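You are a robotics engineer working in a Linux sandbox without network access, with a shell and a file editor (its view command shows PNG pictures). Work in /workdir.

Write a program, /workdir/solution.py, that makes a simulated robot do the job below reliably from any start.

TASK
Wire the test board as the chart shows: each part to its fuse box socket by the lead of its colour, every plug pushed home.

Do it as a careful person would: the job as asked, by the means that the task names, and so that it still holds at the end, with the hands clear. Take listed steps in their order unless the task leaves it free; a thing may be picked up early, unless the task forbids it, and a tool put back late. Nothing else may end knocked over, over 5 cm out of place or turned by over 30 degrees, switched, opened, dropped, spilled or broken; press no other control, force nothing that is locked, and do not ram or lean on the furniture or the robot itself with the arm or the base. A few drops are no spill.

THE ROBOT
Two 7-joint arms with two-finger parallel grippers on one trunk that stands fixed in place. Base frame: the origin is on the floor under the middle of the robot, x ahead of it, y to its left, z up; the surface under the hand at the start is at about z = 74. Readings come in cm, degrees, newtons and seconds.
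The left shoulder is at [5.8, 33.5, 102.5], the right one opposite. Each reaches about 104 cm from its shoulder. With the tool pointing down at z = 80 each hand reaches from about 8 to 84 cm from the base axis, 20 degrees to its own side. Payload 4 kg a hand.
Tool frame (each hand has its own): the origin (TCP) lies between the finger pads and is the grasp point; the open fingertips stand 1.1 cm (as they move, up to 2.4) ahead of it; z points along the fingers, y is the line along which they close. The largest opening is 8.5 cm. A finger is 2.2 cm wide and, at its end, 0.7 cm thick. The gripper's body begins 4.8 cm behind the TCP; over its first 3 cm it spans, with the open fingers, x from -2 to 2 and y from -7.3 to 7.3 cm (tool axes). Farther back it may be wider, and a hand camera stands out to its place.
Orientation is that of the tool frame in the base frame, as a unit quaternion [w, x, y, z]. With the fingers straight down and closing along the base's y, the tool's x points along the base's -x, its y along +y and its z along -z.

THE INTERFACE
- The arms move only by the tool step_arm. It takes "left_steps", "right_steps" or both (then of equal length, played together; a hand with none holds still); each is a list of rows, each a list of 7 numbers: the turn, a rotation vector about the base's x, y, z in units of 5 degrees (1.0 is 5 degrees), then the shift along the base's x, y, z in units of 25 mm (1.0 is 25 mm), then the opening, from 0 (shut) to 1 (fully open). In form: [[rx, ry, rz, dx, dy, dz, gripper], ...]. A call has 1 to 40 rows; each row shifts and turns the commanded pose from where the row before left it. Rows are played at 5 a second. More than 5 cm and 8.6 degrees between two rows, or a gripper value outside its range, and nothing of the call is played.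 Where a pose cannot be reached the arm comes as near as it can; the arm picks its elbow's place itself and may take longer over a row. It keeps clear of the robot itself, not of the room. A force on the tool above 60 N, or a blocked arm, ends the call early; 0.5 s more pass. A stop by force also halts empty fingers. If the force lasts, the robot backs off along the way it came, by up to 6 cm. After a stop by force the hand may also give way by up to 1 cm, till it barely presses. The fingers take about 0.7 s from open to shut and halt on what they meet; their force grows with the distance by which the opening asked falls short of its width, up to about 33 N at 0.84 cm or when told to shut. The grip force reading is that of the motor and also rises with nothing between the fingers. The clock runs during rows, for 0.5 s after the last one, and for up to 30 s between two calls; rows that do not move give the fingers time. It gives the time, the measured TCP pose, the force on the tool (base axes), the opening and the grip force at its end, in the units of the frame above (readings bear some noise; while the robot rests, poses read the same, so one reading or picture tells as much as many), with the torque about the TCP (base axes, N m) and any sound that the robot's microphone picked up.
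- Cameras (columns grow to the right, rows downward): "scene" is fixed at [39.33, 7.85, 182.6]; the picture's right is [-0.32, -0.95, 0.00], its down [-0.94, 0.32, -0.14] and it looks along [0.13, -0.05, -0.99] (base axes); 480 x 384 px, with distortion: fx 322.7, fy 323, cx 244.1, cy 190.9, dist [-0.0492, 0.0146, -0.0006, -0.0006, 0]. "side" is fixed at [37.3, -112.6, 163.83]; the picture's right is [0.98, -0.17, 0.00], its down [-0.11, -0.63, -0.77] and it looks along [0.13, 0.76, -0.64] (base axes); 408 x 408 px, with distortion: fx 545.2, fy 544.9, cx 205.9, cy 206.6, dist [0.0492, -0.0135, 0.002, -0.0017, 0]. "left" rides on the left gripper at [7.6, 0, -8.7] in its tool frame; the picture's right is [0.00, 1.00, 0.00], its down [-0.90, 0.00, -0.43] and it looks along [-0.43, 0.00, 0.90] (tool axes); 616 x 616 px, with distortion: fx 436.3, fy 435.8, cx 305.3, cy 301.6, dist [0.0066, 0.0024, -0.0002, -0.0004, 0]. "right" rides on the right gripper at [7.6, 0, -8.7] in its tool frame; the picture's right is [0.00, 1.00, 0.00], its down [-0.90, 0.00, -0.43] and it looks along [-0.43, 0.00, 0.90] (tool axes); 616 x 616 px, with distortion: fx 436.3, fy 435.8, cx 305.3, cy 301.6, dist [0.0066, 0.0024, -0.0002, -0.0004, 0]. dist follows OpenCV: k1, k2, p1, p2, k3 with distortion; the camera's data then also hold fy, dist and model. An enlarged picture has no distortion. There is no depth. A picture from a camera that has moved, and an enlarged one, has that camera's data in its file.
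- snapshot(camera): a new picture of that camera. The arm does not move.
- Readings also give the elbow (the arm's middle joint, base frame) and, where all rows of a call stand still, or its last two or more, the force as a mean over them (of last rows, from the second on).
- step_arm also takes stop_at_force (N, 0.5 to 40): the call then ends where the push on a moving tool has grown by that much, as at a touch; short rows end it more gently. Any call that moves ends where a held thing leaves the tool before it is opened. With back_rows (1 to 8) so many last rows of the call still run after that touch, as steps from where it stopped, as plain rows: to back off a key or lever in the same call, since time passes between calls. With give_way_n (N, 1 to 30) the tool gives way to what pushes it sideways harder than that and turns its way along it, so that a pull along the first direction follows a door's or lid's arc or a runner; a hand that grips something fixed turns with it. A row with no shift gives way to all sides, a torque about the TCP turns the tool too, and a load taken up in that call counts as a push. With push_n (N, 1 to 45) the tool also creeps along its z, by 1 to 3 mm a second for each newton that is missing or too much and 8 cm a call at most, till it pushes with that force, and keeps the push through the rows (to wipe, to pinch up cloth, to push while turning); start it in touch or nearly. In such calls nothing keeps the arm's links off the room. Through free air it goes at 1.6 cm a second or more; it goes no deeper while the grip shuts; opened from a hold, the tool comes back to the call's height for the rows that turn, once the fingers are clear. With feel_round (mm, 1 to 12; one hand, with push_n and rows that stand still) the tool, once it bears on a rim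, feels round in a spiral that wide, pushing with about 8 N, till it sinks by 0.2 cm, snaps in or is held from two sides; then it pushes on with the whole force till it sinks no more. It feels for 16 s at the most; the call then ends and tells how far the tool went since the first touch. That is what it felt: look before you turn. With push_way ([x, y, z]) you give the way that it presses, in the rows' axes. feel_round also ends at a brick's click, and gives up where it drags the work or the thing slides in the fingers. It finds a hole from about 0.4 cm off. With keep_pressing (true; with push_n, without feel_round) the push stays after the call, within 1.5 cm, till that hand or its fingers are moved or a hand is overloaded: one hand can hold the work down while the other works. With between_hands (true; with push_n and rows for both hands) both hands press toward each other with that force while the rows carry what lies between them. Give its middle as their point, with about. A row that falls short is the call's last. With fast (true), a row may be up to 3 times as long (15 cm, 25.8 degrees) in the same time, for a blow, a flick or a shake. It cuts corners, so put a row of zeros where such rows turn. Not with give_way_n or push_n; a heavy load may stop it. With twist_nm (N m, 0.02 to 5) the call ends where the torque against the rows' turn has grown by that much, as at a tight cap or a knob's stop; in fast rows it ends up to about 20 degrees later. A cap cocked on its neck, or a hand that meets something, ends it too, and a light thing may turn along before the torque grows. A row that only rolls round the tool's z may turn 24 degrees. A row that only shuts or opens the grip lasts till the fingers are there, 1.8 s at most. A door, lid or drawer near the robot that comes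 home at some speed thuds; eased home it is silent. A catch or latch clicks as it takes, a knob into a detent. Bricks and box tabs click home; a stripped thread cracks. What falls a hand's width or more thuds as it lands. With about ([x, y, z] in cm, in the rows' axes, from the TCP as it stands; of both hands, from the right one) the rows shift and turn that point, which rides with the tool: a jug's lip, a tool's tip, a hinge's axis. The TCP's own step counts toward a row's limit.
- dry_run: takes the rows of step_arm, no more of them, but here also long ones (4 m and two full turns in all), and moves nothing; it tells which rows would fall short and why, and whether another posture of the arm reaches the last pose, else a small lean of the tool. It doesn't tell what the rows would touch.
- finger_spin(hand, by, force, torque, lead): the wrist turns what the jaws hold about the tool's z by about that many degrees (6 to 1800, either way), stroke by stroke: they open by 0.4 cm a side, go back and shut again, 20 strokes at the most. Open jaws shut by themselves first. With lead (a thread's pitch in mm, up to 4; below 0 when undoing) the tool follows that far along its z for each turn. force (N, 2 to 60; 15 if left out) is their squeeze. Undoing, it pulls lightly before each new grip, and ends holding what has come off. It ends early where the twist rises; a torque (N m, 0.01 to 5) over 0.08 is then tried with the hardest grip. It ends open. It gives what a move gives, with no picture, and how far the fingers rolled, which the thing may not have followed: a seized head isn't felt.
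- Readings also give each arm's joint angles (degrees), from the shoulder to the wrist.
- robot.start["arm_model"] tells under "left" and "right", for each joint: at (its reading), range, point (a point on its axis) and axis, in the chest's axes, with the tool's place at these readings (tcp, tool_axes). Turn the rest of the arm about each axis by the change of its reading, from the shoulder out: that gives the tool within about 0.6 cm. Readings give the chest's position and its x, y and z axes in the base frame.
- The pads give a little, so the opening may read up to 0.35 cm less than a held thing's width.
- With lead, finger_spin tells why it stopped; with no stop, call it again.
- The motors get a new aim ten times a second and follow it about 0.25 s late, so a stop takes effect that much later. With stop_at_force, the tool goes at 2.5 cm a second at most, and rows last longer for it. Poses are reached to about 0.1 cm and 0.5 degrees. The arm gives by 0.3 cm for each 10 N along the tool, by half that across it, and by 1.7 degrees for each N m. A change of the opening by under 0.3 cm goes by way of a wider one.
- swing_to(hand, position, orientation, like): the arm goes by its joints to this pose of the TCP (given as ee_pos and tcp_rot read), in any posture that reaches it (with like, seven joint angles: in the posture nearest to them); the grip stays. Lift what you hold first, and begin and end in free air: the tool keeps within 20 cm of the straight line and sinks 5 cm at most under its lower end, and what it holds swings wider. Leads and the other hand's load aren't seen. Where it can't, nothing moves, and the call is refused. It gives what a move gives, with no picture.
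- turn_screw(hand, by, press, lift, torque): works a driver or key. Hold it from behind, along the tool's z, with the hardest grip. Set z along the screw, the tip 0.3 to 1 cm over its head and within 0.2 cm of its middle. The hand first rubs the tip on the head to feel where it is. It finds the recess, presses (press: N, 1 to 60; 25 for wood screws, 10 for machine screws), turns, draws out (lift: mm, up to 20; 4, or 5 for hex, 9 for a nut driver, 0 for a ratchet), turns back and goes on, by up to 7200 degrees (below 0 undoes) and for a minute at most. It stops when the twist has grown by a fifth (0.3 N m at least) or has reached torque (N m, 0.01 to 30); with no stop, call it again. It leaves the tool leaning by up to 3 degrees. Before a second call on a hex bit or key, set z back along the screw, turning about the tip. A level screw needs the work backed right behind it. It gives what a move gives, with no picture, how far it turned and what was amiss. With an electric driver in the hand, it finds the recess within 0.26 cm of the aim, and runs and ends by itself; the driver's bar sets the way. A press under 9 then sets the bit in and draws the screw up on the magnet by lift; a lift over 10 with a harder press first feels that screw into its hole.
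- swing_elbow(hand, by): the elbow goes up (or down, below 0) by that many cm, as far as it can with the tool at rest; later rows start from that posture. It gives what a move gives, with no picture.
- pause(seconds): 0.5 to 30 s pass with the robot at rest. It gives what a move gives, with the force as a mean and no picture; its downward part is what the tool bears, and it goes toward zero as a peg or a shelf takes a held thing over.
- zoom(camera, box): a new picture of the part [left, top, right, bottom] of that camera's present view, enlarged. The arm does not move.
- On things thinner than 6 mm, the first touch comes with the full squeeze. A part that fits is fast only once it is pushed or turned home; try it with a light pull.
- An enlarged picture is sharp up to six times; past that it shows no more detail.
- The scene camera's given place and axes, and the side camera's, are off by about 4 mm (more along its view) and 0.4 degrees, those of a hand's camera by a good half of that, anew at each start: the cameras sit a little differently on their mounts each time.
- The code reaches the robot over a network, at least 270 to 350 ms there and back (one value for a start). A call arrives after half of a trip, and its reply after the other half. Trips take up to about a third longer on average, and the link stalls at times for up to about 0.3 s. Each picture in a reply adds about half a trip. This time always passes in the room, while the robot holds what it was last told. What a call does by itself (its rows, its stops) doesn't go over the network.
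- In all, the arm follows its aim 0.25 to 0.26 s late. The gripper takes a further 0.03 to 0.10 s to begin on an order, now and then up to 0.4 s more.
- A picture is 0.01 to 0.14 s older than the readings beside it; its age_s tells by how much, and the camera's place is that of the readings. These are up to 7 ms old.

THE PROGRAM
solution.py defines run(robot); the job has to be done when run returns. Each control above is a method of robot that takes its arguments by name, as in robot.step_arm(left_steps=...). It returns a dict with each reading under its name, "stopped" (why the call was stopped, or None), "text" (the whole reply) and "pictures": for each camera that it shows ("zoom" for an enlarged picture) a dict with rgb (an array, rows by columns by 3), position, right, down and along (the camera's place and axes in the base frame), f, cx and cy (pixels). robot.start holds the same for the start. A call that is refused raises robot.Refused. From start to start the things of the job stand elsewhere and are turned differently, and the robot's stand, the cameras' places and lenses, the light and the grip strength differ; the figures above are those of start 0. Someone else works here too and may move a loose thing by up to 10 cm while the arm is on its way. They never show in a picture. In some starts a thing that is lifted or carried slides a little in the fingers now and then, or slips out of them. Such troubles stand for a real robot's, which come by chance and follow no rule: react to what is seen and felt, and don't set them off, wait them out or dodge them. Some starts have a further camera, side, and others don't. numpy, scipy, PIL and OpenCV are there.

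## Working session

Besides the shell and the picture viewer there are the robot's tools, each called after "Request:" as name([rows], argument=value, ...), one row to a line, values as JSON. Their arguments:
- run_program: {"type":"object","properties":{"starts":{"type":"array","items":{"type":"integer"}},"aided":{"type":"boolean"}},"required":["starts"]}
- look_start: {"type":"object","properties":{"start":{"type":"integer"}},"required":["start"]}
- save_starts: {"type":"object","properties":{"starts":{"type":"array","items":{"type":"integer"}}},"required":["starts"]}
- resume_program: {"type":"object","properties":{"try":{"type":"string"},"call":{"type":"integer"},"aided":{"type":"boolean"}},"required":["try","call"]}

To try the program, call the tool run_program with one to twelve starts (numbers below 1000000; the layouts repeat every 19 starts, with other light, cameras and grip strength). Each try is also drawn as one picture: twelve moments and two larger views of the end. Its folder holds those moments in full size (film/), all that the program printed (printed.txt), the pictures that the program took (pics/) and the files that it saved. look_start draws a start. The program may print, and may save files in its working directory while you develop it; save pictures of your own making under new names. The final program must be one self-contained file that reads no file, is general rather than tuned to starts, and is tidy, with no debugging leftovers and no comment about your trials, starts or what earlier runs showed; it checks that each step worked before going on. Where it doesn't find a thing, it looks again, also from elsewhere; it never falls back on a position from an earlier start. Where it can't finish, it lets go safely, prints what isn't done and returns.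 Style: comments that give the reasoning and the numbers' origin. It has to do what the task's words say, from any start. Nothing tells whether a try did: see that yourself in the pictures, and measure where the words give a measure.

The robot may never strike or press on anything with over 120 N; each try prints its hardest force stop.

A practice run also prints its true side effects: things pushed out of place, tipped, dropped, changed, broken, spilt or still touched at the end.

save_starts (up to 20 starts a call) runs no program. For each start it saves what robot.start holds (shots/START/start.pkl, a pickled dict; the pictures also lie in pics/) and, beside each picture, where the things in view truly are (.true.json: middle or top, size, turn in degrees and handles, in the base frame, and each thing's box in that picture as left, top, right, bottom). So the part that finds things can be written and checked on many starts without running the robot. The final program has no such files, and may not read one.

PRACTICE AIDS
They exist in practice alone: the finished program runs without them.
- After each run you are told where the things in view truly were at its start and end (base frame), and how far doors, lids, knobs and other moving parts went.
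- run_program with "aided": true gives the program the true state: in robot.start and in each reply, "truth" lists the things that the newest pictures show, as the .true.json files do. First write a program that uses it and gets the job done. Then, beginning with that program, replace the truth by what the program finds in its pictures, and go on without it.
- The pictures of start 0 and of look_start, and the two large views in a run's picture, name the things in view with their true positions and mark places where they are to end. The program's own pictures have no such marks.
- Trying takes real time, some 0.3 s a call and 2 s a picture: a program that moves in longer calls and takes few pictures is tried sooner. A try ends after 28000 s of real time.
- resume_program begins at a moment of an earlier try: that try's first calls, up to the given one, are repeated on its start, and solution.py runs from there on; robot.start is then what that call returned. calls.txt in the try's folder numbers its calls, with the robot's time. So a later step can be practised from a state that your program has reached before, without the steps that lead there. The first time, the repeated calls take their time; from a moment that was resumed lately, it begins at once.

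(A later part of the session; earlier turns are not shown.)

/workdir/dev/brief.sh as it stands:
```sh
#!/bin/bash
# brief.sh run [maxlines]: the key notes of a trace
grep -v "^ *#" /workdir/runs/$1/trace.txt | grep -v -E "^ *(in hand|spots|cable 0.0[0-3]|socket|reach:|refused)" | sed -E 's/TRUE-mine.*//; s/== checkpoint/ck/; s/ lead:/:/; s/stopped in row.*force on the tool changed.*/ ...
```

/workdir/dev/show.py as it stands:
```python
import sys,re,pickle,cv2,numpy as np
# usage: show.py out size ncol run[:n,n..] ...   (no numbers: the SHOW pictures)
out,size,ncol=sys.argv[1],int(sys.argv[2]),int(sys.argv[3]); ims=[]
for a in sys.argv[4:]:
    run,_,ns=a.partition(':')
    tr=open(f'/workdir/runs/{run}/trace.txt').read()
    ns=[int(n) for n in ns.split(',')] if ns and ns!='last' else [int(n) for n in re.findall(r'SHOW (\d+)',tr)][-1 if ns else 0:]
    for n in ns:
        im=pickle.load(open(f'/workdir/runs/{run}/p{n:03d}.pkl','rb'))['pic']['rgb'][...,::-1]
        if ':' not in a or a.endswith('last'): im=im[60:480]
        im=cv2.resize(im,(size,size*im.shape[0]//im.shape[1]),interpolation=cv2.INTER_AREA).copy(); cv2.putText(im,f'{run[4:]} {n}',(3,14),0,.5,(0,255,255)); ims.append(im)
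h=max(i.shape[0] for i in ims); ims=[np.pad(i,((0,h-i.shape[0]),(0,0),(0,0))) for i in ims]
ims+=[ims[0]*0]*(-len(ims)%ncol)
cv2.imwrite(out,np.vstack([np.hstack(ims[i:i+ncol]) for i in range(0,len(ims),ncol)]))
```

Request:
run_program(starts=[1035,1037,1039,1040,1041,1043,1044,1042,1028,1036,1038,1030], aided=false)

```text
start 1035: the program ran to its end; ended at 985 s after 485 calls; force stops 0; side effects: none; picture: runs/021_start1035/film.png
truly, at the start (base frame, cm): blue lead middle [37.2, 22.7, 74.3]; blue bullet plug middle [36.3, 39.9, 74.6], turned -177.0 degrees; blue bullet plug middle [38.2, 5.6, 74.6], turned 4.0 degrees; green lead middle [45.4, -28.4, 74.3]; green bullet plug middle [43.1, -11.4, 74.6], turned 8.0 degrees; green bullet plug middle [47.4, -45.4, 74.6], turned -173.0 degrees; orange lead middle [33.5, 13.5, 74.3]; orange bullet plug middle [34.4, 30.6, 74.6], turned 177.0 degrees; orange bullet plug middle [32.8, -3.7, 74.6], turned -2.0 degrees; yellow lead middle [45.3, 27.3, 74.3]; yellow bullet plug middle [47.6, 44.3, 74.6], turned 172.0 degrees; yellow bullet plug middle [43.1, 10.2, 74.6], turned -7.0 degrees; red lead middle [36.6, -18.3, 74.3]; red bullet plug middle [40.4, -1.6, 74.6], turned -12.0 degrees; red bullet plug middle [32.7, -35.0, 74.6], turned 166.0 degrees
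truly, at the end (base frame, cm): blue lead middle [57.5, 14.8, 85.2]; blue bullet plug middle [60.5, 25.0, 78.3], turned 7.0 degrees; blue bullet plug middle [51.9, 4.0, 78.9], turned -176.0 degrees; green lead middle [60.0, 7.0, 81.2]; green bullet plug middle [51.9, 8.0, 78.9], turned 52.0 degrees; green bullet plug middle [60.5, 12.5, 78.3], turned 51.0 degrees; orange lead middle [59.9, -4.8, 81.4]; orange bullet plug middle [60.5, 0.0, 78.3], turned 50.0 degrees; orange bullet plug middle [51.9, -4.0, 78.9], turned 97.0 degrees; yellow lead middle [59.6, -7.4, 80.7]; yellow bullet plug middle [60.5, -12.5, 78.3], turned 38.0 degrees; yellow bullet plug middle [51.9, 0.0, 78.9], turned -172.0 degrees; red lead middle [58.5, -15.0, 85.8]; red bullet plug middle [51.9, -8.0, 78.9], turned 100.0 degrees; red bullet plug middle [60.5, -25.0, 78.3], turned 179.0 degrees
board at [51.9   0.   74.02], turned -0.0 degrees; sockets fit to 0.08 px
wiring in the order orange, green, yellow, blue, red
orange lead: the hand has no room at the plug
all five leads are wired

start 1037: the program ran to its end; ended at 1121 s after 551 calls; force stops 0; side effects: none; picture: runs/021_start1037/film.png
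truly, at the start (base frame, cm): blue lead middle [35.8, 31.7, 74.4]; blue bullet plug middle [42.1, 47.6, 74.6], turned 159.0 degrees; blue bullet plug middle [32.7, 15.3, 74.6], turned 0.0 degrees; green lead middle [37.5, -10.6, 74.3]; green bullet plug middle [38.6, 6.5, 74.6], turned -3.0 degrees; green bullet plug middle [36.3, -27.8, 74.6], turned 175.0 degrees; orange lead middle [26.0, 26.2, 74.3]; orange bullet plug middle [25.4, 43.3, 74.6], turned -178.0 degrees; orange bullet plug middle [26.8, 9.0, 74.6], turned 3.0 degrees; yellow lead middle [36.2, 33.7, 74.3]; yellow bullet plug middle [36.6, 50.7, 74.6], turned 166.0 degrees; yellow bullet plug middle [40.0, 17.1, 74.6], turned 19.0 degrees; red lead middle [29.4, -13.4, 74.3]; red bullet plug middle [30.6, 3.7, 74.6], turned -4.0 degrees; red bullet plug middle [28.0, -30.6, 74.6], turned 175.0 degrees
truly, at the end (base frame, cm): blue lead middle [51.1, 27.5, 81.7]; blue bullet plug middle [55.5, 34.9, 78.5], turned 155.0 degrees; blue bullet plug middle [47.0, 14.1, 79.1], turned -134.0 degrees; green lead middle [54.2, 17.9, 80.2]; green bullet plug middle [46.9, 18.0, 78.9], turned 85.0 degrees; green bullet plug middle [55.5, 22.5, 78.3], turned 25.0 degrees; orange lead middle [55.4, 6.4, 81.6]; orange bullet plug middle [55.5, 10.0, 78.3], turned 23.0 degrees; orange bullet plug middle [46.9, 6.0, 78.9], turned -128.0 degrees; yellow lead middle [54.6, 2.8, 80.6]; yellow bullet plug middle [55.5, -2.5, 78.3], turned 43.0 degrees; yellow bullet plug middle [46.9, 10.0, 78.9], turned -172.0 degrees; red lead middle [54.4, -6.7, 82.9]; red bullet plug middle [46.9, 2.0, 78.9], turned 6.0 degrees; red bullet plug middle [55.5, -15.0, 78.3], turned 46.0 degrees
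board at [46.91  9.99 74.06], turned -0.0 degrees; sockets fit to 0.10 px
wiring in the order green, blue, orange, yellow, red
blue lead: the hand has no room at the plug
orange lead: no arm has room to take the plug
all five leads are wired

start 1039: the program ran to its end; ended at 992 s after 475 calls; force stops 0; side effects: none; picture: runs/021_start1039/film.png
truly, at the start (base frame, cm): blue lead middle [38.6, 36.8, 74.3]; blue bullet plug middle [39.0, 54.0, 74.6], turned 178.0 degrees; blue bullet plug middle [38.4, 19.7, 74.6], turned 0.0 degrees; green lead middle [35.0, -4.0, 74.3]; green bullet plug middle [37.6, 13.0, 74.6], turned -8.0 degrees; green bullet plug middle [32.3, -21.0, 74.6], turned 171.0 degrees; orange lead middle [32.8, 26.3, 74.3]; orange bullet plug middle [34.4, 43.4, 74.6], turned 174.0 degrees; orange bullet plug middle [31.3, 9.2, 74.6], turned -4.0 degrees; yellow lead middle [43.8, 28.4, 74.3]; yellow bullet plug middle [45.1, 45.5, 74.6], turned 175.0 degrees; yellow bullet plug middle [42.6, 11.2, 74.6], turned -4.0 degrees; red lead middle [43.6, -18.4, 74.3]; red bullet plug middle [38.8, -1.9, 74.6], turned 17.0 degrees; red bullet plug middle [48.3, -34.9, 74.6], turned -165.0 degrees
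truly, at the end (base frame, cm): blue lead middle [57.7, 24.8, 85.1]; blue bullet plug middle [60.5, 35.0, 78.3], turned 41.0 degrees; blue bullet plug middle [51.9, 14.0, 78.9], turned -164.0 degrees; green lead middle [60.3, 20.6, 80.2]; green bullet plug middle [51.9, 18.0, 78.9], turned 51.0 degrees; green bullet plug middle [60.5, 22.5, 78.3], turned 130.0 degrees; orange lead middle [59.4, 4.7, 81.0]; orange bullet plug middle [60.5, 10.0, 78.3], turned 22.0 degrees; orange bullet plug middle [51.9, 6.0, 78.9], turned 96.0 degrees; yellow lead middle [59.2, 2.3, 80.3]; yellow bullet plug middle [60.5, -2.5, 78.3], turned 76.0 degrees; yellow bullet plug middle [51.9, 10.0, 78.9], turned 98.0 degrees; red lead middle [60.1, -5.3, 82.8]; red bullet plug middle [51.9, 2.0, 78.9], turned 98.0 degrees; red bullet plug middle [60.6, -15.0, 78.3], turned 90.0 degrees
board at [51.9   9.99 74.04], turned 0.0 degrees; sockets fit to 0.09 px
wiring in the order orange, yellow, red, green, blue
orange lead: the hand has no room at the plug
all five leads are wired

start 1040: the program ran to its end; ended at 981 s after 497 calls; force stops 0; side effects: none; picture: runs/021_start1040/film.png
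truly, at the start (base frame, cm): blue lead middle [51.2, 30.4, 74.3]; blue bullet plug middle [53.9, 47.3, 74.6], turned 171.0 degrees; blue bullet plug middle [48.6, 13.4, 74.6], turned -8.0 degrees; green lead middle [41.6, -21.4, 74.3]; green bullet plug middle [36.8, -4.8, 74.6], turned 16.0 degrees; green bullet plug middle [47.1, -37.6, 74.6], turned -164.0 degrees; orange lead middle [36.9, 21.4, 74.3]; orange bullet plug middle [35.4, 38.6, 74.6], turned -176.0 degrees; orange bullet plug middle [38.4, 4.3, 74.6], turned 6.0 degrees; yellow lead middle [46.9, 22.7, 74.3]; yellow bullet plug middle [49.6, 39.7, 74.6], turned 171.0 degrees; yellow bullet plug middle [44.3, 5.7, 74.6], turned -8.0 degrees; red lead middle [42.7, -20.8, 74.4]; red bullet plug middle [45.0, -3.8, 74.6], turned 174.0 degrees; red bullet plug middle [41.1, -37.8, 74.6], turned 0.0 degrees
truly, at the end (base frame, cm): blue lead middle [62.8, 14.6, 85.2]; blue bullet plug middle [65.5, 25.0, 78.3], turned -16.0 degrees; blue bullet plug middle [56.9, 4.0, 78.9], turned -176.0 degrees; green lead middle [57.6, 9.6, 80.4]; green bullet plug middle [56.9, 8.0, 78.9], turned 26.0 degrees; green bullet plug middle [65.5, 12.5, 78.3], turned 70.0 degrees; orange lead middle [65.6, -3.9, 82.0]; orange bullet plug middle [65.5, 0.0, 78.3], turned 60.0 degrees; orange bullet plug middle [56.9, -4.0, 78.9], turned 161.0 degrees; yellow lead middle [62.9, -8.9, 80.6]; yellow bullet plug middle [65.6, -12.5, 78.3], turned 48.0 degrees; yellow bullet plug middle [56.9, -0.1, 79.0], turned 125.0 degrees; red lead middle [64.8, -14.4, 83.5]; red bullet plug middle [56.9, -8.0, 78.9], turned 82.0 degrees; red bullet plug middle [65.5, -25.0, 78.3], turned -166.0 degrees
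board at [56.93 -0.02 74.07], turned 0.2 degrees; sockets fit to 0.12 px
wiring in the order orange, yellow, red, green, blue
all five leads are wired

start 1041: the program ran to its end; ended at 1137 s after 561 calls; force stops 0; side effects: none; picture: runs/021_start1041/film.png
truly, at the start (base frame, cm): blue lead middle [36.2, 14.2, 74.3]; blue bullet plug middle [39.9, 31.0, 74.6], turned 167.0 degrees; blue bullet plug middle [32.6, -2.6, 74.6], turned -12.0 degrees; green lead middle [44.9, -19.3, 74.3]; green bullet plug middle [43.1, -2.2, 74.7], turned 8.0 degrees; green bullet plug middle [47.0, -36.3, 74.7], turned -178.0 degrees; orange lead middle [40.7, 22.6, 74.3]; orange bullet plug middle [46.6, 38.7, 74.6], turned 160.0 degrees; orange bullet plug middle [35.1, 6.4, 74.6], turned -19.0 degrees; yellow lead middle [40.9, 27.2, 74.4]; yellow bullet plug middle [40.5, 44.3, 74.6], turned -179.0 degrees; yellow bullet plug middle [41.7, 10.1, 74.6], turned 1.0 degrees; red lead middle [41.7, -28.0, 74.3]; red bullet plug middle [46.8, -11.6, 75.0], turned -11.0 degrees; red bullet plug middle [37.4, -44.7, 74.7], turned 164.0 degrees; wiring chart middle [88.4, -3.5, 87.3], turned -87.0 degrees
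truly, at the end (base frame, cm): blue lead middle [57.6, 14.7, 85.2]; blue bullet plug middle [60.5, 25.0, 78.3], turned 5.0 degrees; blue bullet plug middle [51.9, 4.0, 78.9], turned -179.0 degrees; green lead middle [60.4, 8.1, 82.0]; green bullet plug middle [51.9, 8.0, 78.9], turned 54.0 degrees; green bullet plug middle [60.5, 12.5, 78.3], turned 3.0 degrees; orange lead middle [60.2, -3.3, 85.2]; orange bullet plug middle [60.5, 0.0, 78.3], turned -9.0 degrees; orange bullet plug middle [51.9, -4.0, 78.9], turned -170.0 degrees; yellow lead middle [56.6, -4.0, 83.0]; yellow bullet plug middle [60.5, -12.5, 78.3], turned 26.0 degrees; yellow bullet plug middle [51.9, 0.0, 78.9], turned 102.0 degrees; red lead middle [58.4, -14.9, 85.7]; red bullet plug middle [51.9, -8.0, 78.9], turned 99.0 degrees; red bullet plug middle [60.5, -25.0, 78.3], turned -171.0 degrees
board at [51.91  0.01 74.04], turned -0.0 degrees; sockets fit to 0.08 px
wiring in the order yellow, orange, red, green, blue
orange lead: a cable lies too close to the plug
red lead: the hand has no room at the plug
green lead: the hand has no room at the plug
all five leads are wired

start 1043: the program ran to its end; ended at 1218 s after 611 calls; force stops 0; side effects: none; picture: runs/021_start1043/film.png
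truly, at the start (base frame, cm): blue lead middle [60.8, 7.4, 74.3]; blue bullet plug middle [60.4, 24.6, 74.6], turned -176.0 degrees; blue bullet plug middle [61.3, -9.7, 74.6], turned 2.0 degrees; green lead middle [57.4, -27.0, 74.3]; green bullet plug middle [56.3, -9.8, 74.6], turned 4.0 degrees; green bullet plug middle [58.4, -44.1, 74.6], turned -177.0 degrees; orange lead middle [49.9, 18.4, 74.3]; orange bullet plug middle [50.7, 35.6, 74.6], turned 177.0 degrees; orange bullet plug middle [49.1, 1.3, 74.6], turned -2.0 degrees; yellow lead middle [60.5, 20.6, 74.3]; yellow bullet plug middle [62.6, 37.6, 74.6], turned 172.0 degrees; yellow bullet plug middle [58.6, 3.5, 74.6], turned -6.0 degrees; red lead middle [47.8, -24.7, 74.3]; red bullet plug middle [49.3, -7.6, 74.6], turned -5.0 degrees; red bullet plug middle [46.2, -41.8, 74.6], turned 174.0 degrees
truly, at the end (base frame, cm): blue lead middle [73.4, 9.7, 83.5]; blue bullet plug middle [75.5, 20.0, 78.3], turned 144.0 degrees; blue bullet plug middle [66.9, -1.0, 78.9], turned 174.0 degrees; green lead middle [71.4, 0.5, 83.0]; green bullet plug middle [66.9, 3.0, 78.9], turned 53.0 degrees; green bullet plug middle [75.5, 7.5, 78.3], turned 79.0 degrees; orange lead middle [75.4, -8.6, 81.2]; orange bullet plug middle [75.5, -5.0, 78.3], turned 81.0 degrees; orange bullet plug middle [66.9, -9.0, 78.9], turned 150.0 degrees; yellow lead middle [74.9, -11.1, 81.4]; yellow bullet plug middle [75.5, -17.5, 78.3], turned 111.0 degrees; yellow bullet plug middle [66.9, -5.0, 78.9], turned -175.0 degrees; red lead middle [73.4, -21.0, 86.1]; red bullet plug middle [66.9, -13.0, 78.9], turned 6.0 degrees; red bullet plug middle [75.5, -30.0, 78.3], turned 159.0 degrees
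board at [66.89 -4.98 74.05], turned -0.0 degrees; sockets fit to 0.11 px
wiring in the order green, blue, orange, yellow, red
blue lead: the hand has no room at the plug
blue lead: the fingers have no room at the plug
blue lead: a cable lies too close to the plug
orange lead: no arm has room to take the plug
yellow lead: no arm has room to take the plug
all five leads are wired

start 1044: the program ran to its end; ended at 1048 s after 498 calls; force stops 0; side effects: none; picture: runs/021_start1044/film.png
truly, at the start (base frame, cm): blue lead middle [47.3, 11.6, 74.3]; blue bullet plug middle [46.5, 28.7, 74.6], turned -178.0 degrees; blue bullet plug middle [48.3, -5.6, 74.6], turned 4.0 degrees; green lead middle [53.7, -35.2, 74.3]; green bullet plug middle [51.9, -18.1, 74.6], turned 6.0 degrees; green bullet plug middle [55.4, -52.3, 74.6], turned -175.0 degrees; orange lead middle [42.3, 16.2, 74.3]; orange bullet plug middle [42.1, 33.4, 74.6], turned -180.0 degrees; orange bullet plug middle [42.7, -0.9, 74.6], turned 2.0 degrees; yellow lead middle [54.3, 8.7, 74.3]; yellow bullet plug middle [54.8, 25.8, 74.6], turned 178.0 degrees; yellow bullet plug middle [53.9, -8.5, 74.6], turned -1.0 degrees; red lead middle [45.3, -33.4, 74.3]; red bullet plug middle [41.3, -16.7, 74.6], turned 14.0 degrees; red bullet plug middle [49.2, -50.1, 74.6], turned -167.0 degrees
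truly, at the end (base frame, cm): blue lead middle [68.3, 4.8, 84.3]; blue bullet plug middle [70.5, 15.0, 78.3], turned 95.0 degrees; blue bullet plug middle [61.9, -5.9, 79.0], turned -174.0 degrees; green lead middle [63.7, -1.7, 80.5]; green bullet plug middle [61.9, -2.0, 78.9], turned 51.0 degrees; green bullet plug middle [70.5, 2.5, 78.3], turned 79.0 degrees; orange lead middle [70.5, -14.2, 82.6]; orange bullet plug middle [70.5, -10.0, 78.3], turned 48.0 degrees; orange bullet plug middle [61.9, -14.0, 78.9], turned 147.0 degrees; yellow lead middle [67.7, -13.3, 85.3]; yellow bullet plug middle [70.5, -22.5, 78.3], turned 145.0 degrees; yellow bullet plug middle [61.9, -10.0, 78.9], turned 147.0 degrees; red lead middle [69.8, -24.8, 83.9]; red bullet plug middle [61.9, -18.0, 78.9], turned 85.0 degrees; red bullet plug middle [70.5, -35.0, 78.3], turned 176.0 degrees
board at [ 61.92 -10.    74.04], turned 0.1 degrees; sockets fit to 0.07 px
wiring in the order orange, green, yellow, blue, red
orange lead: the hand has no room at the plug
yellow lead: the hand has no room at the plug
all five leads are wired

start 1042: the program ran to its end; ended at 1496 s after 742 calls; force stops 0; side effects: none; picture: runs/021_start1042/film.png
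truly, at the start (base frame, cm): blue lead middle [46.1, 14.8, 74.3]; blue bullet plug middle [46.5, 32.0, 74.6], turned -1.0 degrees; blue bullet plug middle [45.6, -2.3, 74.6], turned 178.0 degrees; green lead middle [42.8, -33.6, 74.3]; green bullet plug middle [43.0, -16.4, 74.6], turned 0.0 degrees; green bullet plug middle [42.5, -50.7, 74.6], turned 178.0 degrees; orange lead middle [32.4, 1.0, 74.3]; orange bullet plug middle [34.5, 18.0, 74.6], turned 173.0 degrees; orange bullet plug middle [30.6, -16.1, 74.6], turned -4.0 degrees; yellow lead middle [40.6, 9.5, 74.3]; yellow bullet plug middle [44.3, 26.2, 74.6], turned -9.0 degrees; yellow bullet plug middle [35.9, -7.1, 74.6], turned 161.0 degrees; red lead middle [33.2, -25.8, 74.3]; red bullet plug middle [32.0, -8.7, 74.6], turned 2.0 degrees; red bullet plug middle [34.6, -42.9, 74.6], turned -176.0 degrees
truly, at the end (base frame, cm): blue lead middle [58.3, 4.7, 83.0]; blue bullet plug middle [51.9, -6.0, 78.9], turned 9.0 degrees; blue bullet plug middle [60.5, 15.1, 78.3], turned -85.0 degrees; green lead middle [54.6, -1.7, 80.9]; green bullet plug middle [51.9, -2.0, 78.9], turned 103.0 degrees; green bullet plug middle [60.5, 2.5, 78.3], turned 121.0 degrees; orange lead middle [59.8, -9.5, 80.4]; orange bullet plug middle [60.5, -10.0, 78.3], turned 109.0 degrees; orange bullet plug middle [51.9, -14.0, 78.9], turned 175.0 degrees; yellow lead middle [59.2, -17.6, 80.9]; yellow bullet plug middle [60.5, -22.5, 78.3], turned 57.0 degrees; yellow bullet plug middle [51.9, -10.0, 78.9], turned -176.0 degrees; red lead middle [54.6, -27.0, 81.1]; red bullet plug middle [60.5, -35.0, 78.3], turned -173.0 degrees; red bullet plug middle [51.9, -18.0, 78.9], turned -91.0 degrees
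board at [51.92 -9.95 74.04], turned -0.0 degrees; sockets fit to 0.12 px
wiring in the order green, blue, orange, yellow, red
blue lead: the hand has no room at the plug
blue lead: the fingers have no room at the plug
blue lead: no arm has room to take the plug
blue lead: the hand has no room at the plug
blue lead: the fingers have no room at the plug
blue lead: a cable lies too close to the plug
orange lead: a cable lies too close to the plug
orange lead: the hand has no room at the plug
orange lead: no arm has room to take the plug
red lead: there is no clear way for the plug
all five leads are wired

start 1028: the program ran to its end; ended at 1108 s after 547 calls; force stops 0; side effects: none; picture: runs/021_start1028/film.png
truly, at the start (base frame, cm): blue lead middle [40.5, 9.6, 74.6]; blue bullet plug middle [50.1, 23.4, 74.7], turned 134.0 degrees; blue bullet plug middle [36.8, -6.6, 74.6], turned -1.0 degrees; green lead middle [44.9, -36.9, 74.3]; green bullet plug middle [42.2, -20.0, 74.6], turned 10.0 degrees; green bullet plug middle [47.5, -53.9, 74.6], turned -172.0 degrees; orange lead middle [38.0, 21.2, 74.3]; orange bullet plug middle [37.5, 38.2, 74.6], turned -177.0 degrees; orange bullet plug middle [39.6, 4.3, 74.6], turned 10.0 degrees; yellow lead middle [45.6, 10.7, 74.3]; yellow bullet plug middle [45.3, 27.9, 74.6], turned -178.0 degrees; yellow bullet plug middle [46.3, -6.5, 74.6], turned 3.0 degrees; red lead middle [38.7, -36.6, 74.3]; red bullet plug middle [37.1, -19.6, 74.6], turned 6.0 degrees; red bullet plug middle [40.1, -53.8, 74.6], turned -175.0 degrees; wiring chart middle [88.4, -2.2, 87.3], turned -92.0 degrees
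truly, at the end (base frame, cm): blue lead middle [58.4, 4.6, 84.4]; blue bullet plug middle [60.5, 15.0, 78.3], turned 89.0 degrees; blue bullet plug middle [51.9, -6.0, 78.9], turned -153.0 degrees; green lead middle [58.9, -1.7, 82.8]; green bullet plug middle [51.9, -2.0, 78.9], turned 100.0 degrees; green bullet plug middle [60.5, 2.5, 78.3], turned 178.0 degrees; orange lead middle [60.5, -13.6, 81.1]; orange bullet plug middle [60.5, -10.0, 78.3], turned 79.0 degrees; orange bullet plug middle [51.9, -14.0, 78.9], turned 140.0 degrees; yellow lead middle [59.5, -17.1, 80.7]; yellow bullet plug middle [60.5, -22.5, 78.3], turned 77.0 degrees; yellow bullet plug middle [51.9, -10.0, 78.9], turned 180.0 degrees; red lead middle [59.6, -25.2, 84.6]; red bullet plug middle [51.9, -18.0, 78.9], turned 97.0 degrees; red bullet plug middle [60.5, -35.0, 78.3], turned 74.0 degrees
board at [51.92 -9.97 74.03], turned -0.0 degrees; sockets fit to 0.10 px
wiring in the order green, blue, orange, yellow, red
orange lead: the hand has no room at the plug
yellow lead: the hand has no room at the plug
yellow lead: the fingers have no room at the plug
all five leads are wired

start 1036: the program ran to its end; ended at 1149 s after 578 calls; force stops 0; side effects: none; picture: runs/021_start1036/film.png
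truly, at the start (base frame, cm): blue lead middle [42.6, 15.7, 74.3]; blue bullet plug middle [43.9, 32.9, 74.6], turned 175.0 degrees; blue bullet plug middle [41.3, -1.4, 74.6], turned -4.0 degrees; green lead middle [50.7, -25.2, 74.3]; green bullet plug middle [50.3, -8.0, 74.6], turned 2.0 degrees; green bullet plug middle [50.9, -42.4, 74.6], turned -180.0 degrees; orange lead middle [37.2, 6.1, 74.3]; orange bullet plug middle [37.9, 23.2, 74.6], turned 177.0 degrees; orange bullet plug middle [36.7, -11.1, 74.6], turned -1.0 degrees; yellow lead middle [49.1, 16.9, 74.3]; yellow bullet plug middle [49.0, 34.1, 74.6], turned -180.0 degrees; yellow bullet plug middle [49.4, -0.3, 74.6], turned 1.0 degrees; red lead middle [35.6, -21.9, 74.3]; red bullet plug middle [35.6, -4.7, 74.6], turned 0.0 degrees; red bullet plug middle [35.4, -39.1, 74.6], turned 179.0 degrees
truly, at the end (base frame, cm): blue lead middle [63.5, 4.7, 83.8]; blue bullet plug middle [65.5, 15.1, 78.3], turned 112.0 degrees; blue bullet plug middle [56.9, -6.0, 78.9], turned -176.0 degrees; green lead middle [64.3, 2.8, 80.4]; green bullet plug middle [56.9, -2.0, 78.9], turned 32.0 degrees; green bullet plug middle [65.5, 2.5, 78.3], turned 121.0 degrees; orange lead middle [65.3, -14.0, 81.2]; orange bullet plug middle [65.5, -10.0, 78.3], turned 68.0 degrees; orange bullet plug middle [57.0, -14.0, 78.9], turned 125.0 degrees; yellow lead middle [65.5, -15.0, 81.4]; yellow bullet plug middle [65.5, -22.5, 78.3], turned 135.0 degrees; yellow bullet plug middle [56.9, -10.0, 78.9], turned 143.0 degrees; red lead middle [63.6, -25.0, 85.7]; red bullet plug middle [56.9, -18.0, 78.9], turned 75.0 degrees; red bullet plug middle [65.5, -35.0, 78.3], turned 180.0 degrees
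board at [ 56.91 -10.01  74.04], turned 0.1 degrees; sockets fit to 0.10 px
looking at the chart again: the chart's lettering does not match the board's
wiring in the order orange, green, yellow, blue, red
orange lead: a cable lies too close to the plug
orange lead: a cable lies too close to the plug
green lead: the hand has no room at the plug
green lead: the fingers have no room at the plug
all five leads are wired

start 1038: the program ran to its end; ended at 1060 s after 528 calls; force stops 0; side effects: none; picture: runs/021_start1038/film.png
truly, at the start (base frame, cm): blue lead middle [39.2, 8.6, 74.3]; blue bullet plug middle [39.9, 25.7, 74.6], turned -13.0 degrees; blue bullet plug middle [40.9, -8.5, 74.6], turned -176.0 degrees; green lead middle [55.9, -23.8, 74.3]; green bullet plug middle [56.2, -6.6, 74.6], turned -1.0 degrees; green bullet plug middle [55.9, -41.0, 74.6], turned 179.0 degrees; orange lead middle [42.8, 21.0, 74.3]; orange bullet plug middle [42.5, 38.1, 74.6], turned 178.0 degrees; orange bullet plug middle [41.6, 3.9, 74.6], turned -12.0 degrees; yellow lead middle [52.8, 19.7, 74.3]; yellow bullet plug middle [52.9, 36.8, 74.6], turned 179.0 degrees; yellow bullet plug middle [52.8, 2.5, 74.6], turned 1.0 degrees; red lead middle [48.5, -20.4, 74.3]; red bullet plug middle [49.1, -3.2, 74.6], turned -2.0 degrees; red bullet plug middle [47.7, -37.6, 74.6], turned 177.0 degrees
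truly, at the end (base frame, cm): blue lead middle [68.4, 9.6, 83.7]; blue bullet plug middle [70.5, 20.1, 78.3], turned 135.0 degrees; blue bullet plug middle [61.9, -1.0, 78.9], turned 172.0 degrees; green lead middle [64.8, 3.3, 80.8]; green bullet plug middle [61.9, 3.0, 78.9], turned 36.0 degrees; green bullet plug middle [70.5, 7.6, 78.3], turned 101.0 degrees; orange lead middle [70.3, -8.9, 81.3]; orange bullet plug middle [70.5, -5.0, 78.3], turned 66.0 degrees; orange bullet plug middle [61.9, -9.0, 78.9], turned 146.0 degrees; yellow lead middle [70.1, -10.9, 81.4]; yellow bullet plug middle [70.5, -17.5, 78.3], turned 144.0 degrees; yellow bullet plug middle [61.9, -5.0, 78.9], turned 155.0 degrees; red lead middle [68.8, -20.5, 85.7]; red bullet plug middle [61.9, -13.0, 78.9], turned 76.0 degrees; red bullet plug middle [70.5, -30.0, 78.3], turned 137.0 degrees
board at [61.9  -4.95 74.03], turned 0.0 degrees; sockets fit to 0.12 px
wiring in the order orange, green, yellow, blue, red
orange lead: a cable lies too close to the plug
green lead: the hand has no room at the plug
green lead: the fingers have no room at the plug
red lead: no arm has room to take the plug
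all five leads are wired

start 1030: the program ran to its end; ended at 1071 s after 556 calls; force stops 0; side effects: none; picture: runs/021_start1030/film.png
truly, at the start (base frame, cm): blue lead middle [51.9, 29.3, 74.3]; blue bullet plug middle [54.7, 46.3, 74.6], turned -8.0 degrees; blue bullet plug middle [48.4, 12.5, 74.6], turned 166.0 degrees; green lead middle [46.5, -23.9, 74.3]; green bullet plug middle [51.6, -7.5, 74.6], turned -17.0 degrees; green bullet plug middle [41.2, -40.2, 74.6], turned 162.0 degrees; orange lead middle [40.9, 23.8, 74.3]; orange bullet plug middle [39.6, 40.9, 74.6], turned -176.0 degrees; orange bullet plug middle [42.4, 6.7, 74.6], turned 5.0 degrees; yellow lead middle [51.0, 18.4, 74.4]; yellow bullet plug middle [51.2, 35.5, 74.6], turned -1.0 degrees; yellow bullet plug middle [50.3, 1.3, 74.6], turned 178.0 degrees; red lead middle [45.6, -12.2, 74.3]; red bullet plug middle [45.7, 5.0, 74.6], turned -1.0 degrees; red bullet plug middle [45.3, -29.4, 74.6], turned 178.0 degrees
truly, at the end (base frame, cm): blue lead middle [67.4, 14.8, 85.0]; blue bullet plug middle [70.5, 25.0, 78.3], turned -7.0 degrees; blue bullet plug middle [61.9, 4.0, 78.9], turned -175.0 degrees; green lead middle [63.9, 7.4, 85.2]; green bullet plug middle [61.9, 8.0, 78.9], turned 31.0 degrees; green bullet plug middle [70.5, 12.5, 78.3], turned 26.0 degrees; orange lead middle [70.5, -3.9, 82.2]; orange bullet plug middle [70.5, 0.0, 78.3], turned 67.0 degrees; orange bullet plug middle [61.9, -4.0, 78.9], turned 161.0 degrees; yellow lead middle [68.6, -8.2, 81.0]; yellow bullet plug middle [70.4, -12.5, 78.3], turned 32.0 degrees; yellow bullet plug middle [61.9, 0.0, 78.9], turned 164.0 degrees; red lead middle [68.3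, -15.6, 86.2]; red bullet plug middle [61.9, -8.0, 78.9], turned 6.0 degrees; red bullet plug middle [70.6, -25.0, 78.3], turned 169.0 degrees
board at [61.92  0.01 74.01], turned 0.0 degrees; sockets fit to 0.08 px
wiring in the order orange, yellow, red, green, blue
red lead: a cable lies too close to the plug
all five leads are wired
```

```bash
cd /workdir; dev/brief.sh 021_start1037 40 | cut -c1-260; grep -B1 -E "^ *socket (1|5) " runs/021_start1037/trace.txt | cut -c1-120; for d in runs/021_start* runs/020_start*; do echo -n "${d:14} "; grep -E "^ *socket" $d/trace.txt | awk '$6>0.6{r[$2]=$4} END{for(k=0;k<10;k++) printf "%5s ", r[k]; print ""}'; done
```

```text
board at [46.91 9.99 74.06], turned -0.0 degrees; sockets fit to 0.10 px | wiring in the order green, blue, orange, yellow, red | 
ck 35 green | right 2.74 | plug [-8.32 -3.52 0.65] [ 0.07 1. -0. ] h 0.65 a 1.01  | tip [-0.04 -0.08 -0.04] | 
ck 66 green | left 9.02 | plug [ -7.25 -15.66 0.94] [-0.26 -0.93 -0.25] h 0.94 a 0.83  | 
ck 89 green | left 1.09 | plug [-15.81 24.64 0.65] [-0.54 0.84 -0. ] h 0.65 a 0.98  | tip [-0.06 0.13 -0.04] | 
ck 130 blue | left 6.24 | plug [-14.42 5.31 0.65] [-0.02 -1. 0. ] h 0.65 a 1.06  | tip [-0.13 -0.12 -0.13] | 
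ck 162 blue | blue: NOROOM | left 4.07 | plug [-5.71 31.7 0.65] [-0.19 0.98 -0. ] h 0.65 a 0.92  | 
ck 190 blue | left 2.82 | plug [-21.94 -11.99 0.65] [-0.4 -0.92 0. ] h 0.65 a 1.06  | tip [-0.13 -0.01 -0.07] | 
ck 227 orange | orange: NOARM | left 11.15 | plug [-20.16 -0.85 0.65] [ 0.04 -1. -0. ] h 0.65 a 0.94  | 
ck 251 orange | left 6.55 | plug [-12.2 -18.09 0.65] [ 0.24 -0.97 0. ] h 0.65 a 1.08  | tip [-0.14 -0.06 -0.06] | 
ck 287 orange | left 4.15 | plug [-19.98 15.37 0.65] [-0.81 0.59 0. ] h 0.65 a 1.07  | cable 0.14 SHOW 316 | cable 0.14 SHOW 328 | cable 0.12 SHOW 340 | cable 0.15 SHOW 352 | tip [-0.13 -0. -0.05] | 
ck 361 yellow | left 9.85 | plug [-6.93 7.18 0.65] [ 0.31 -0.95 0. ] h 0.65 a 1.06  | tip [-0.05 0.01 -0.06] | 
ck 392 yellow | left 3.84 | plug [-8.74 26.97 0.65] [-0.37 0.93 0. ] h 0.65 a 0.99  | 
ck 418 yellow | left 1.63 | plug [-21.46 -4.35 0.65] [-0.92 -0.4 0. ] h 0.65 a 1.07  | tip [-0.19 -0.02 -0.03] | 
ck 457 red | left 12.19 | plug [-16.3 -6.44 0.65] [ 0.07 1. -0. ] h 0.65 a 1.06  | tip [-0.15 -0.04 -0.03] | 
ck 492 red | left 1.36 | plug [-15.26 -31.18 0.65] [-0.62 -0.79 0. ] h 0.65 a 1.03  | tip [-0.1 -0.02 -0.11] | 
ck 526 end | SHOW 530 | all five leads are wired | 
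       #533 t=1090.0 zoom left    
    socket 1 rise 0.15 agreement 0.79
--
       #542 t=1101.0 zoom left    
    socket 5 rise 0.15 agreement 0.69
1028 -0.10 -0.10 -0.10 -0.10 -0.10 -0.05 -0.05 -0.05 -0.05 -0.00 
1030 -0.05 -0.10 -0.10 -0.10 -0.05 -0.05 -0.00 -0.00 -0.05 -0.00 
1035 -0.00 -0.05 -0.05 -0.05 -0.05 -0.00 -0.00 -0.05 -0.00 -0.00 
1036 -0.05 -0.00 -0.05 -0.00 -0.05  0.05 -0.00 -0.05 -0.00 -0.00 
1037 -0.10  0.15 -0.10 -0.10 -0.10  0.15 -0.05 -0.05 -0.05 -0.00 
1038 -0.05 -0.05 -0.05 -0.05 -0.05 -0.00  0.05 -0.00 -0.00 -0.00 
1039 -0.05 -0.10 -0.10 -0.10 -0.10 -0.05 -0.05 -0.05 -0.05 -0.00 
1040 -0.10 -0.10 -0.15 -0.10 -0.10 -0.05 -0.10 -0.10 -0.05 -0.00 
1041 -0.05 -0.05 -0.10 -0.10 -0.05 -0.00 -0.00       -0.05 -0.00 
1042 -0.20 -0.10 -0.10 -0.10 -0.10 -0.00 -0.00 -0.05 -0.10 -0.10 
1043 -0.05 -0.05 -0.05 -0.05 -0.00 -0.05 -0.05 -0.05 -0.05 -0.05 
1044 -0.05 -0.00 -0.05 -0.05 -0.05  0.05 -0.00 -0.00 -0.05 -0.05 
1008 -0.05 -0.10 -0.10 -0.10 -0.05 -0.00 -0.00  0.05 -0.00 -0.05 
1009 -0.05 -0.05 -0.05 -0.05 -0.05 -0.05 -0.00 -0.00 -0.00 -0.00 
1010 -0.05 -0.10 -0.05 -0.05 -0.05 -0.00 -0.00 -0.05 -0.05 -0.00 
1011 -0.00 -0.00 -0.05 -0.05 -0.00  0.05  0.05 -0.00  0.05 -0.05 
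1012 -0.05 -0.05 -0.05 -0.10 -0.05 -0.00 -0.00 -0.05 -0.05 -0.05 
1013  0.05 -0.00 -0.05 -0.05 -0.05 -0.00  0.05 -0.00 -0.00 -0.00 
1014 -0.10 -0.10 -0.10 -0.10 -0.10 -0.05 -0.05 -0.05 -0.05 -0.05 
1015 -0.05 -0.05 -0.05 -0.05 -0.05 -0.00 -0.00 -0.05 -0.05 -0.05 
1017 -0.05 -0.05 -0.05 -0.10 -0.05 -0.00 -0.00 -0.05 -0.00 -0.00 
1019 -0.00 -0.05 -0.00 -0.00 -0.05  0.05  0.05 -0.00 -0.05  0.05 
1023 -0.15 -0.05 -0.05 -0.05 -0.05 -0.05 -0.00 -0.05 -0.00 -0.00 
988 -0.00 -0.05 -0.05 -0.05 -0.05  0.05 -0.00 -0.00  0.05 -0.00 
```

```bash
cd /workdir; python3 dev/show.py /tmp/a.png 500 3 021_start1037:530,531,533,541,542,534; sed -n '/checkpoint 190/,/checkpoint 227/p' runs/021_start1037/trace.txt | tail -16 | cut -c1-190;  sed -n '/checkpoint 130/,/checkpoint 162/p' runs/021_start1037/trace.txt | tail -13 | cut -c1-190
```

```text
    in hand -0.05 0.84 
       #216 t=499.6 step_  L [54.16, 36.15, 81.5] J [-30, 39, -8, 117, 110, -30, 134] w 1.25 F [-1.7, -2.4, 0.0]   
       #217 t=500.7 step_  L [54.16, 36.16, 81.51] J [-29, 39, -8, 117, 110, -30, 133] w 1.25 F [-0.57, -2.22, 0.19]   
       #218 t=500.7 zoom left    
    cable 0.00 
       #219 t=505.2 step_  L [54.17, 36.2, 80.14] J [-33, 41, -12, 119, 100, -26, 144] w 1.25 F [-0.54, -1.83, 6.33] stopped in row 3 (left hand): it sank and bears again, or is held from sn
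    tip [-0.13 -0.01 -0.07]
       #220 t=506.6 step_  L [54.08, 35.84, 80.16] J [-32, 41, -12, 119, 101, -26, 144] w 2.63 F [-0.81, -3.74, 0.55]   
       #221 t=507.7 step_  L [54.16, 35.89, 80.2] J [-32, 41, -12, 119, 101, -26, 143] w 2.63 F [-1.7, -5.4, 1.5]   
       #222 t=509.5 step_  L [54.29, 36.13, 80.27] J [-32, 41, -11, 119, 102, -26, 142] w 1.27 F [-0.34, -2.75, 0.81]   
       #223 t=512.0 step_  L [54.29, 36.13, 80.23] J [-33, 41, -12, 119, 100, -26, 144] w 1.27 F [-3.33, -1.95, 14.39]   
       #224 t=514.3 step_  L [54.19, 35.82, 80.25] J [-33, 41, -12, 119, 100, -26, 144] w 2.66 F [-1.36, -3.69, 0.95]   
       #225 t=516.1 step_  L [51.44, 38.29, 85.08] J [-35, 33, -7, 120, 113, -34, 133] w 2.66 F [0.9, -9.4, -1.8]   
       #226 t=517.6 step_  L [51.65, 39.29, 93.37] J [-31, 22, -1, 115, 127, -44, 113] w 2.66 F [0.2, 0.1, -0.3]   
       #227 t=519.5 step_  L [51.67, 39.26, 93.34] J [-31, 22, -1, 115, 127, -44, 113] w 8.52 F [0.09, -0.19, -0.14]   
    == checkpoint 227 orange
       #153 t=365.2 zoom left    
    cable 0.00 
       #154 t=369.9 step_  L [45.59, 12.68, 80.63] J [18, 58, -54, 109, 80, 84, 21] w 1.29 F [-0.89, 0.75, 6.15] stopped in row 3 (left hand): it sank and bears again, or is held from snap 
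    tip [-0.13 -0.12 -0.13]
       #155 t=371.3 step_  L [45.59, 12.68, 80.62] J [18, 58, -54, 109, 80, 84, 21] w 2.62 F [0.09, 0.2, -0.16]   
       #156 t=372.4 step_  L [45.69, 12.72, 80.82] J [18, 58, -54, 109, 80, 84, 21] w 2.62 F [-0.5, -0.4, 0.3]   
       #157 t=374.0 step_  L [45.69, 12.72, 80.82] J [18, 58, -54, 109, 80, 84, 21] w 1.27 F [0.2, -0.19, 0.03]   
       #158 t=376.5 step_  L [45.68, 12.7, 80.8] J [19, 58, -54, 108, 80, 85, 21] w 1.27 F [-3.05, 1.51, 13.84]   
       #159 t=378.4 step_  L [45.68, 12.7, 80.8] J [19, 58, -54, 109, 80, 85, 21] w 2.62 F [0.05, -0.04, 0.2]   
       #160 t=380.2 step_  L [42.75, 9.69, 85.79] J [22, 53, -57, 106, 72, 88, 23] w 2.62 F [-0.6, -0.3, -0.3]   
       #161 t=381.6 step_  L [42.72, 9.74, 93.3] J [20, 45, -62, 102, 66, 93, 31] w 2.62 F [0.2, -0.1, 0.2]   
       #162 t=383.1 step_  L [42.65, 9.7, 93.35] J [20, 45, -62, 102, 66, 93, 31] w 8.51 F [0.23, -0.07, 0.02]   
    == checkpoint 162 blue
```

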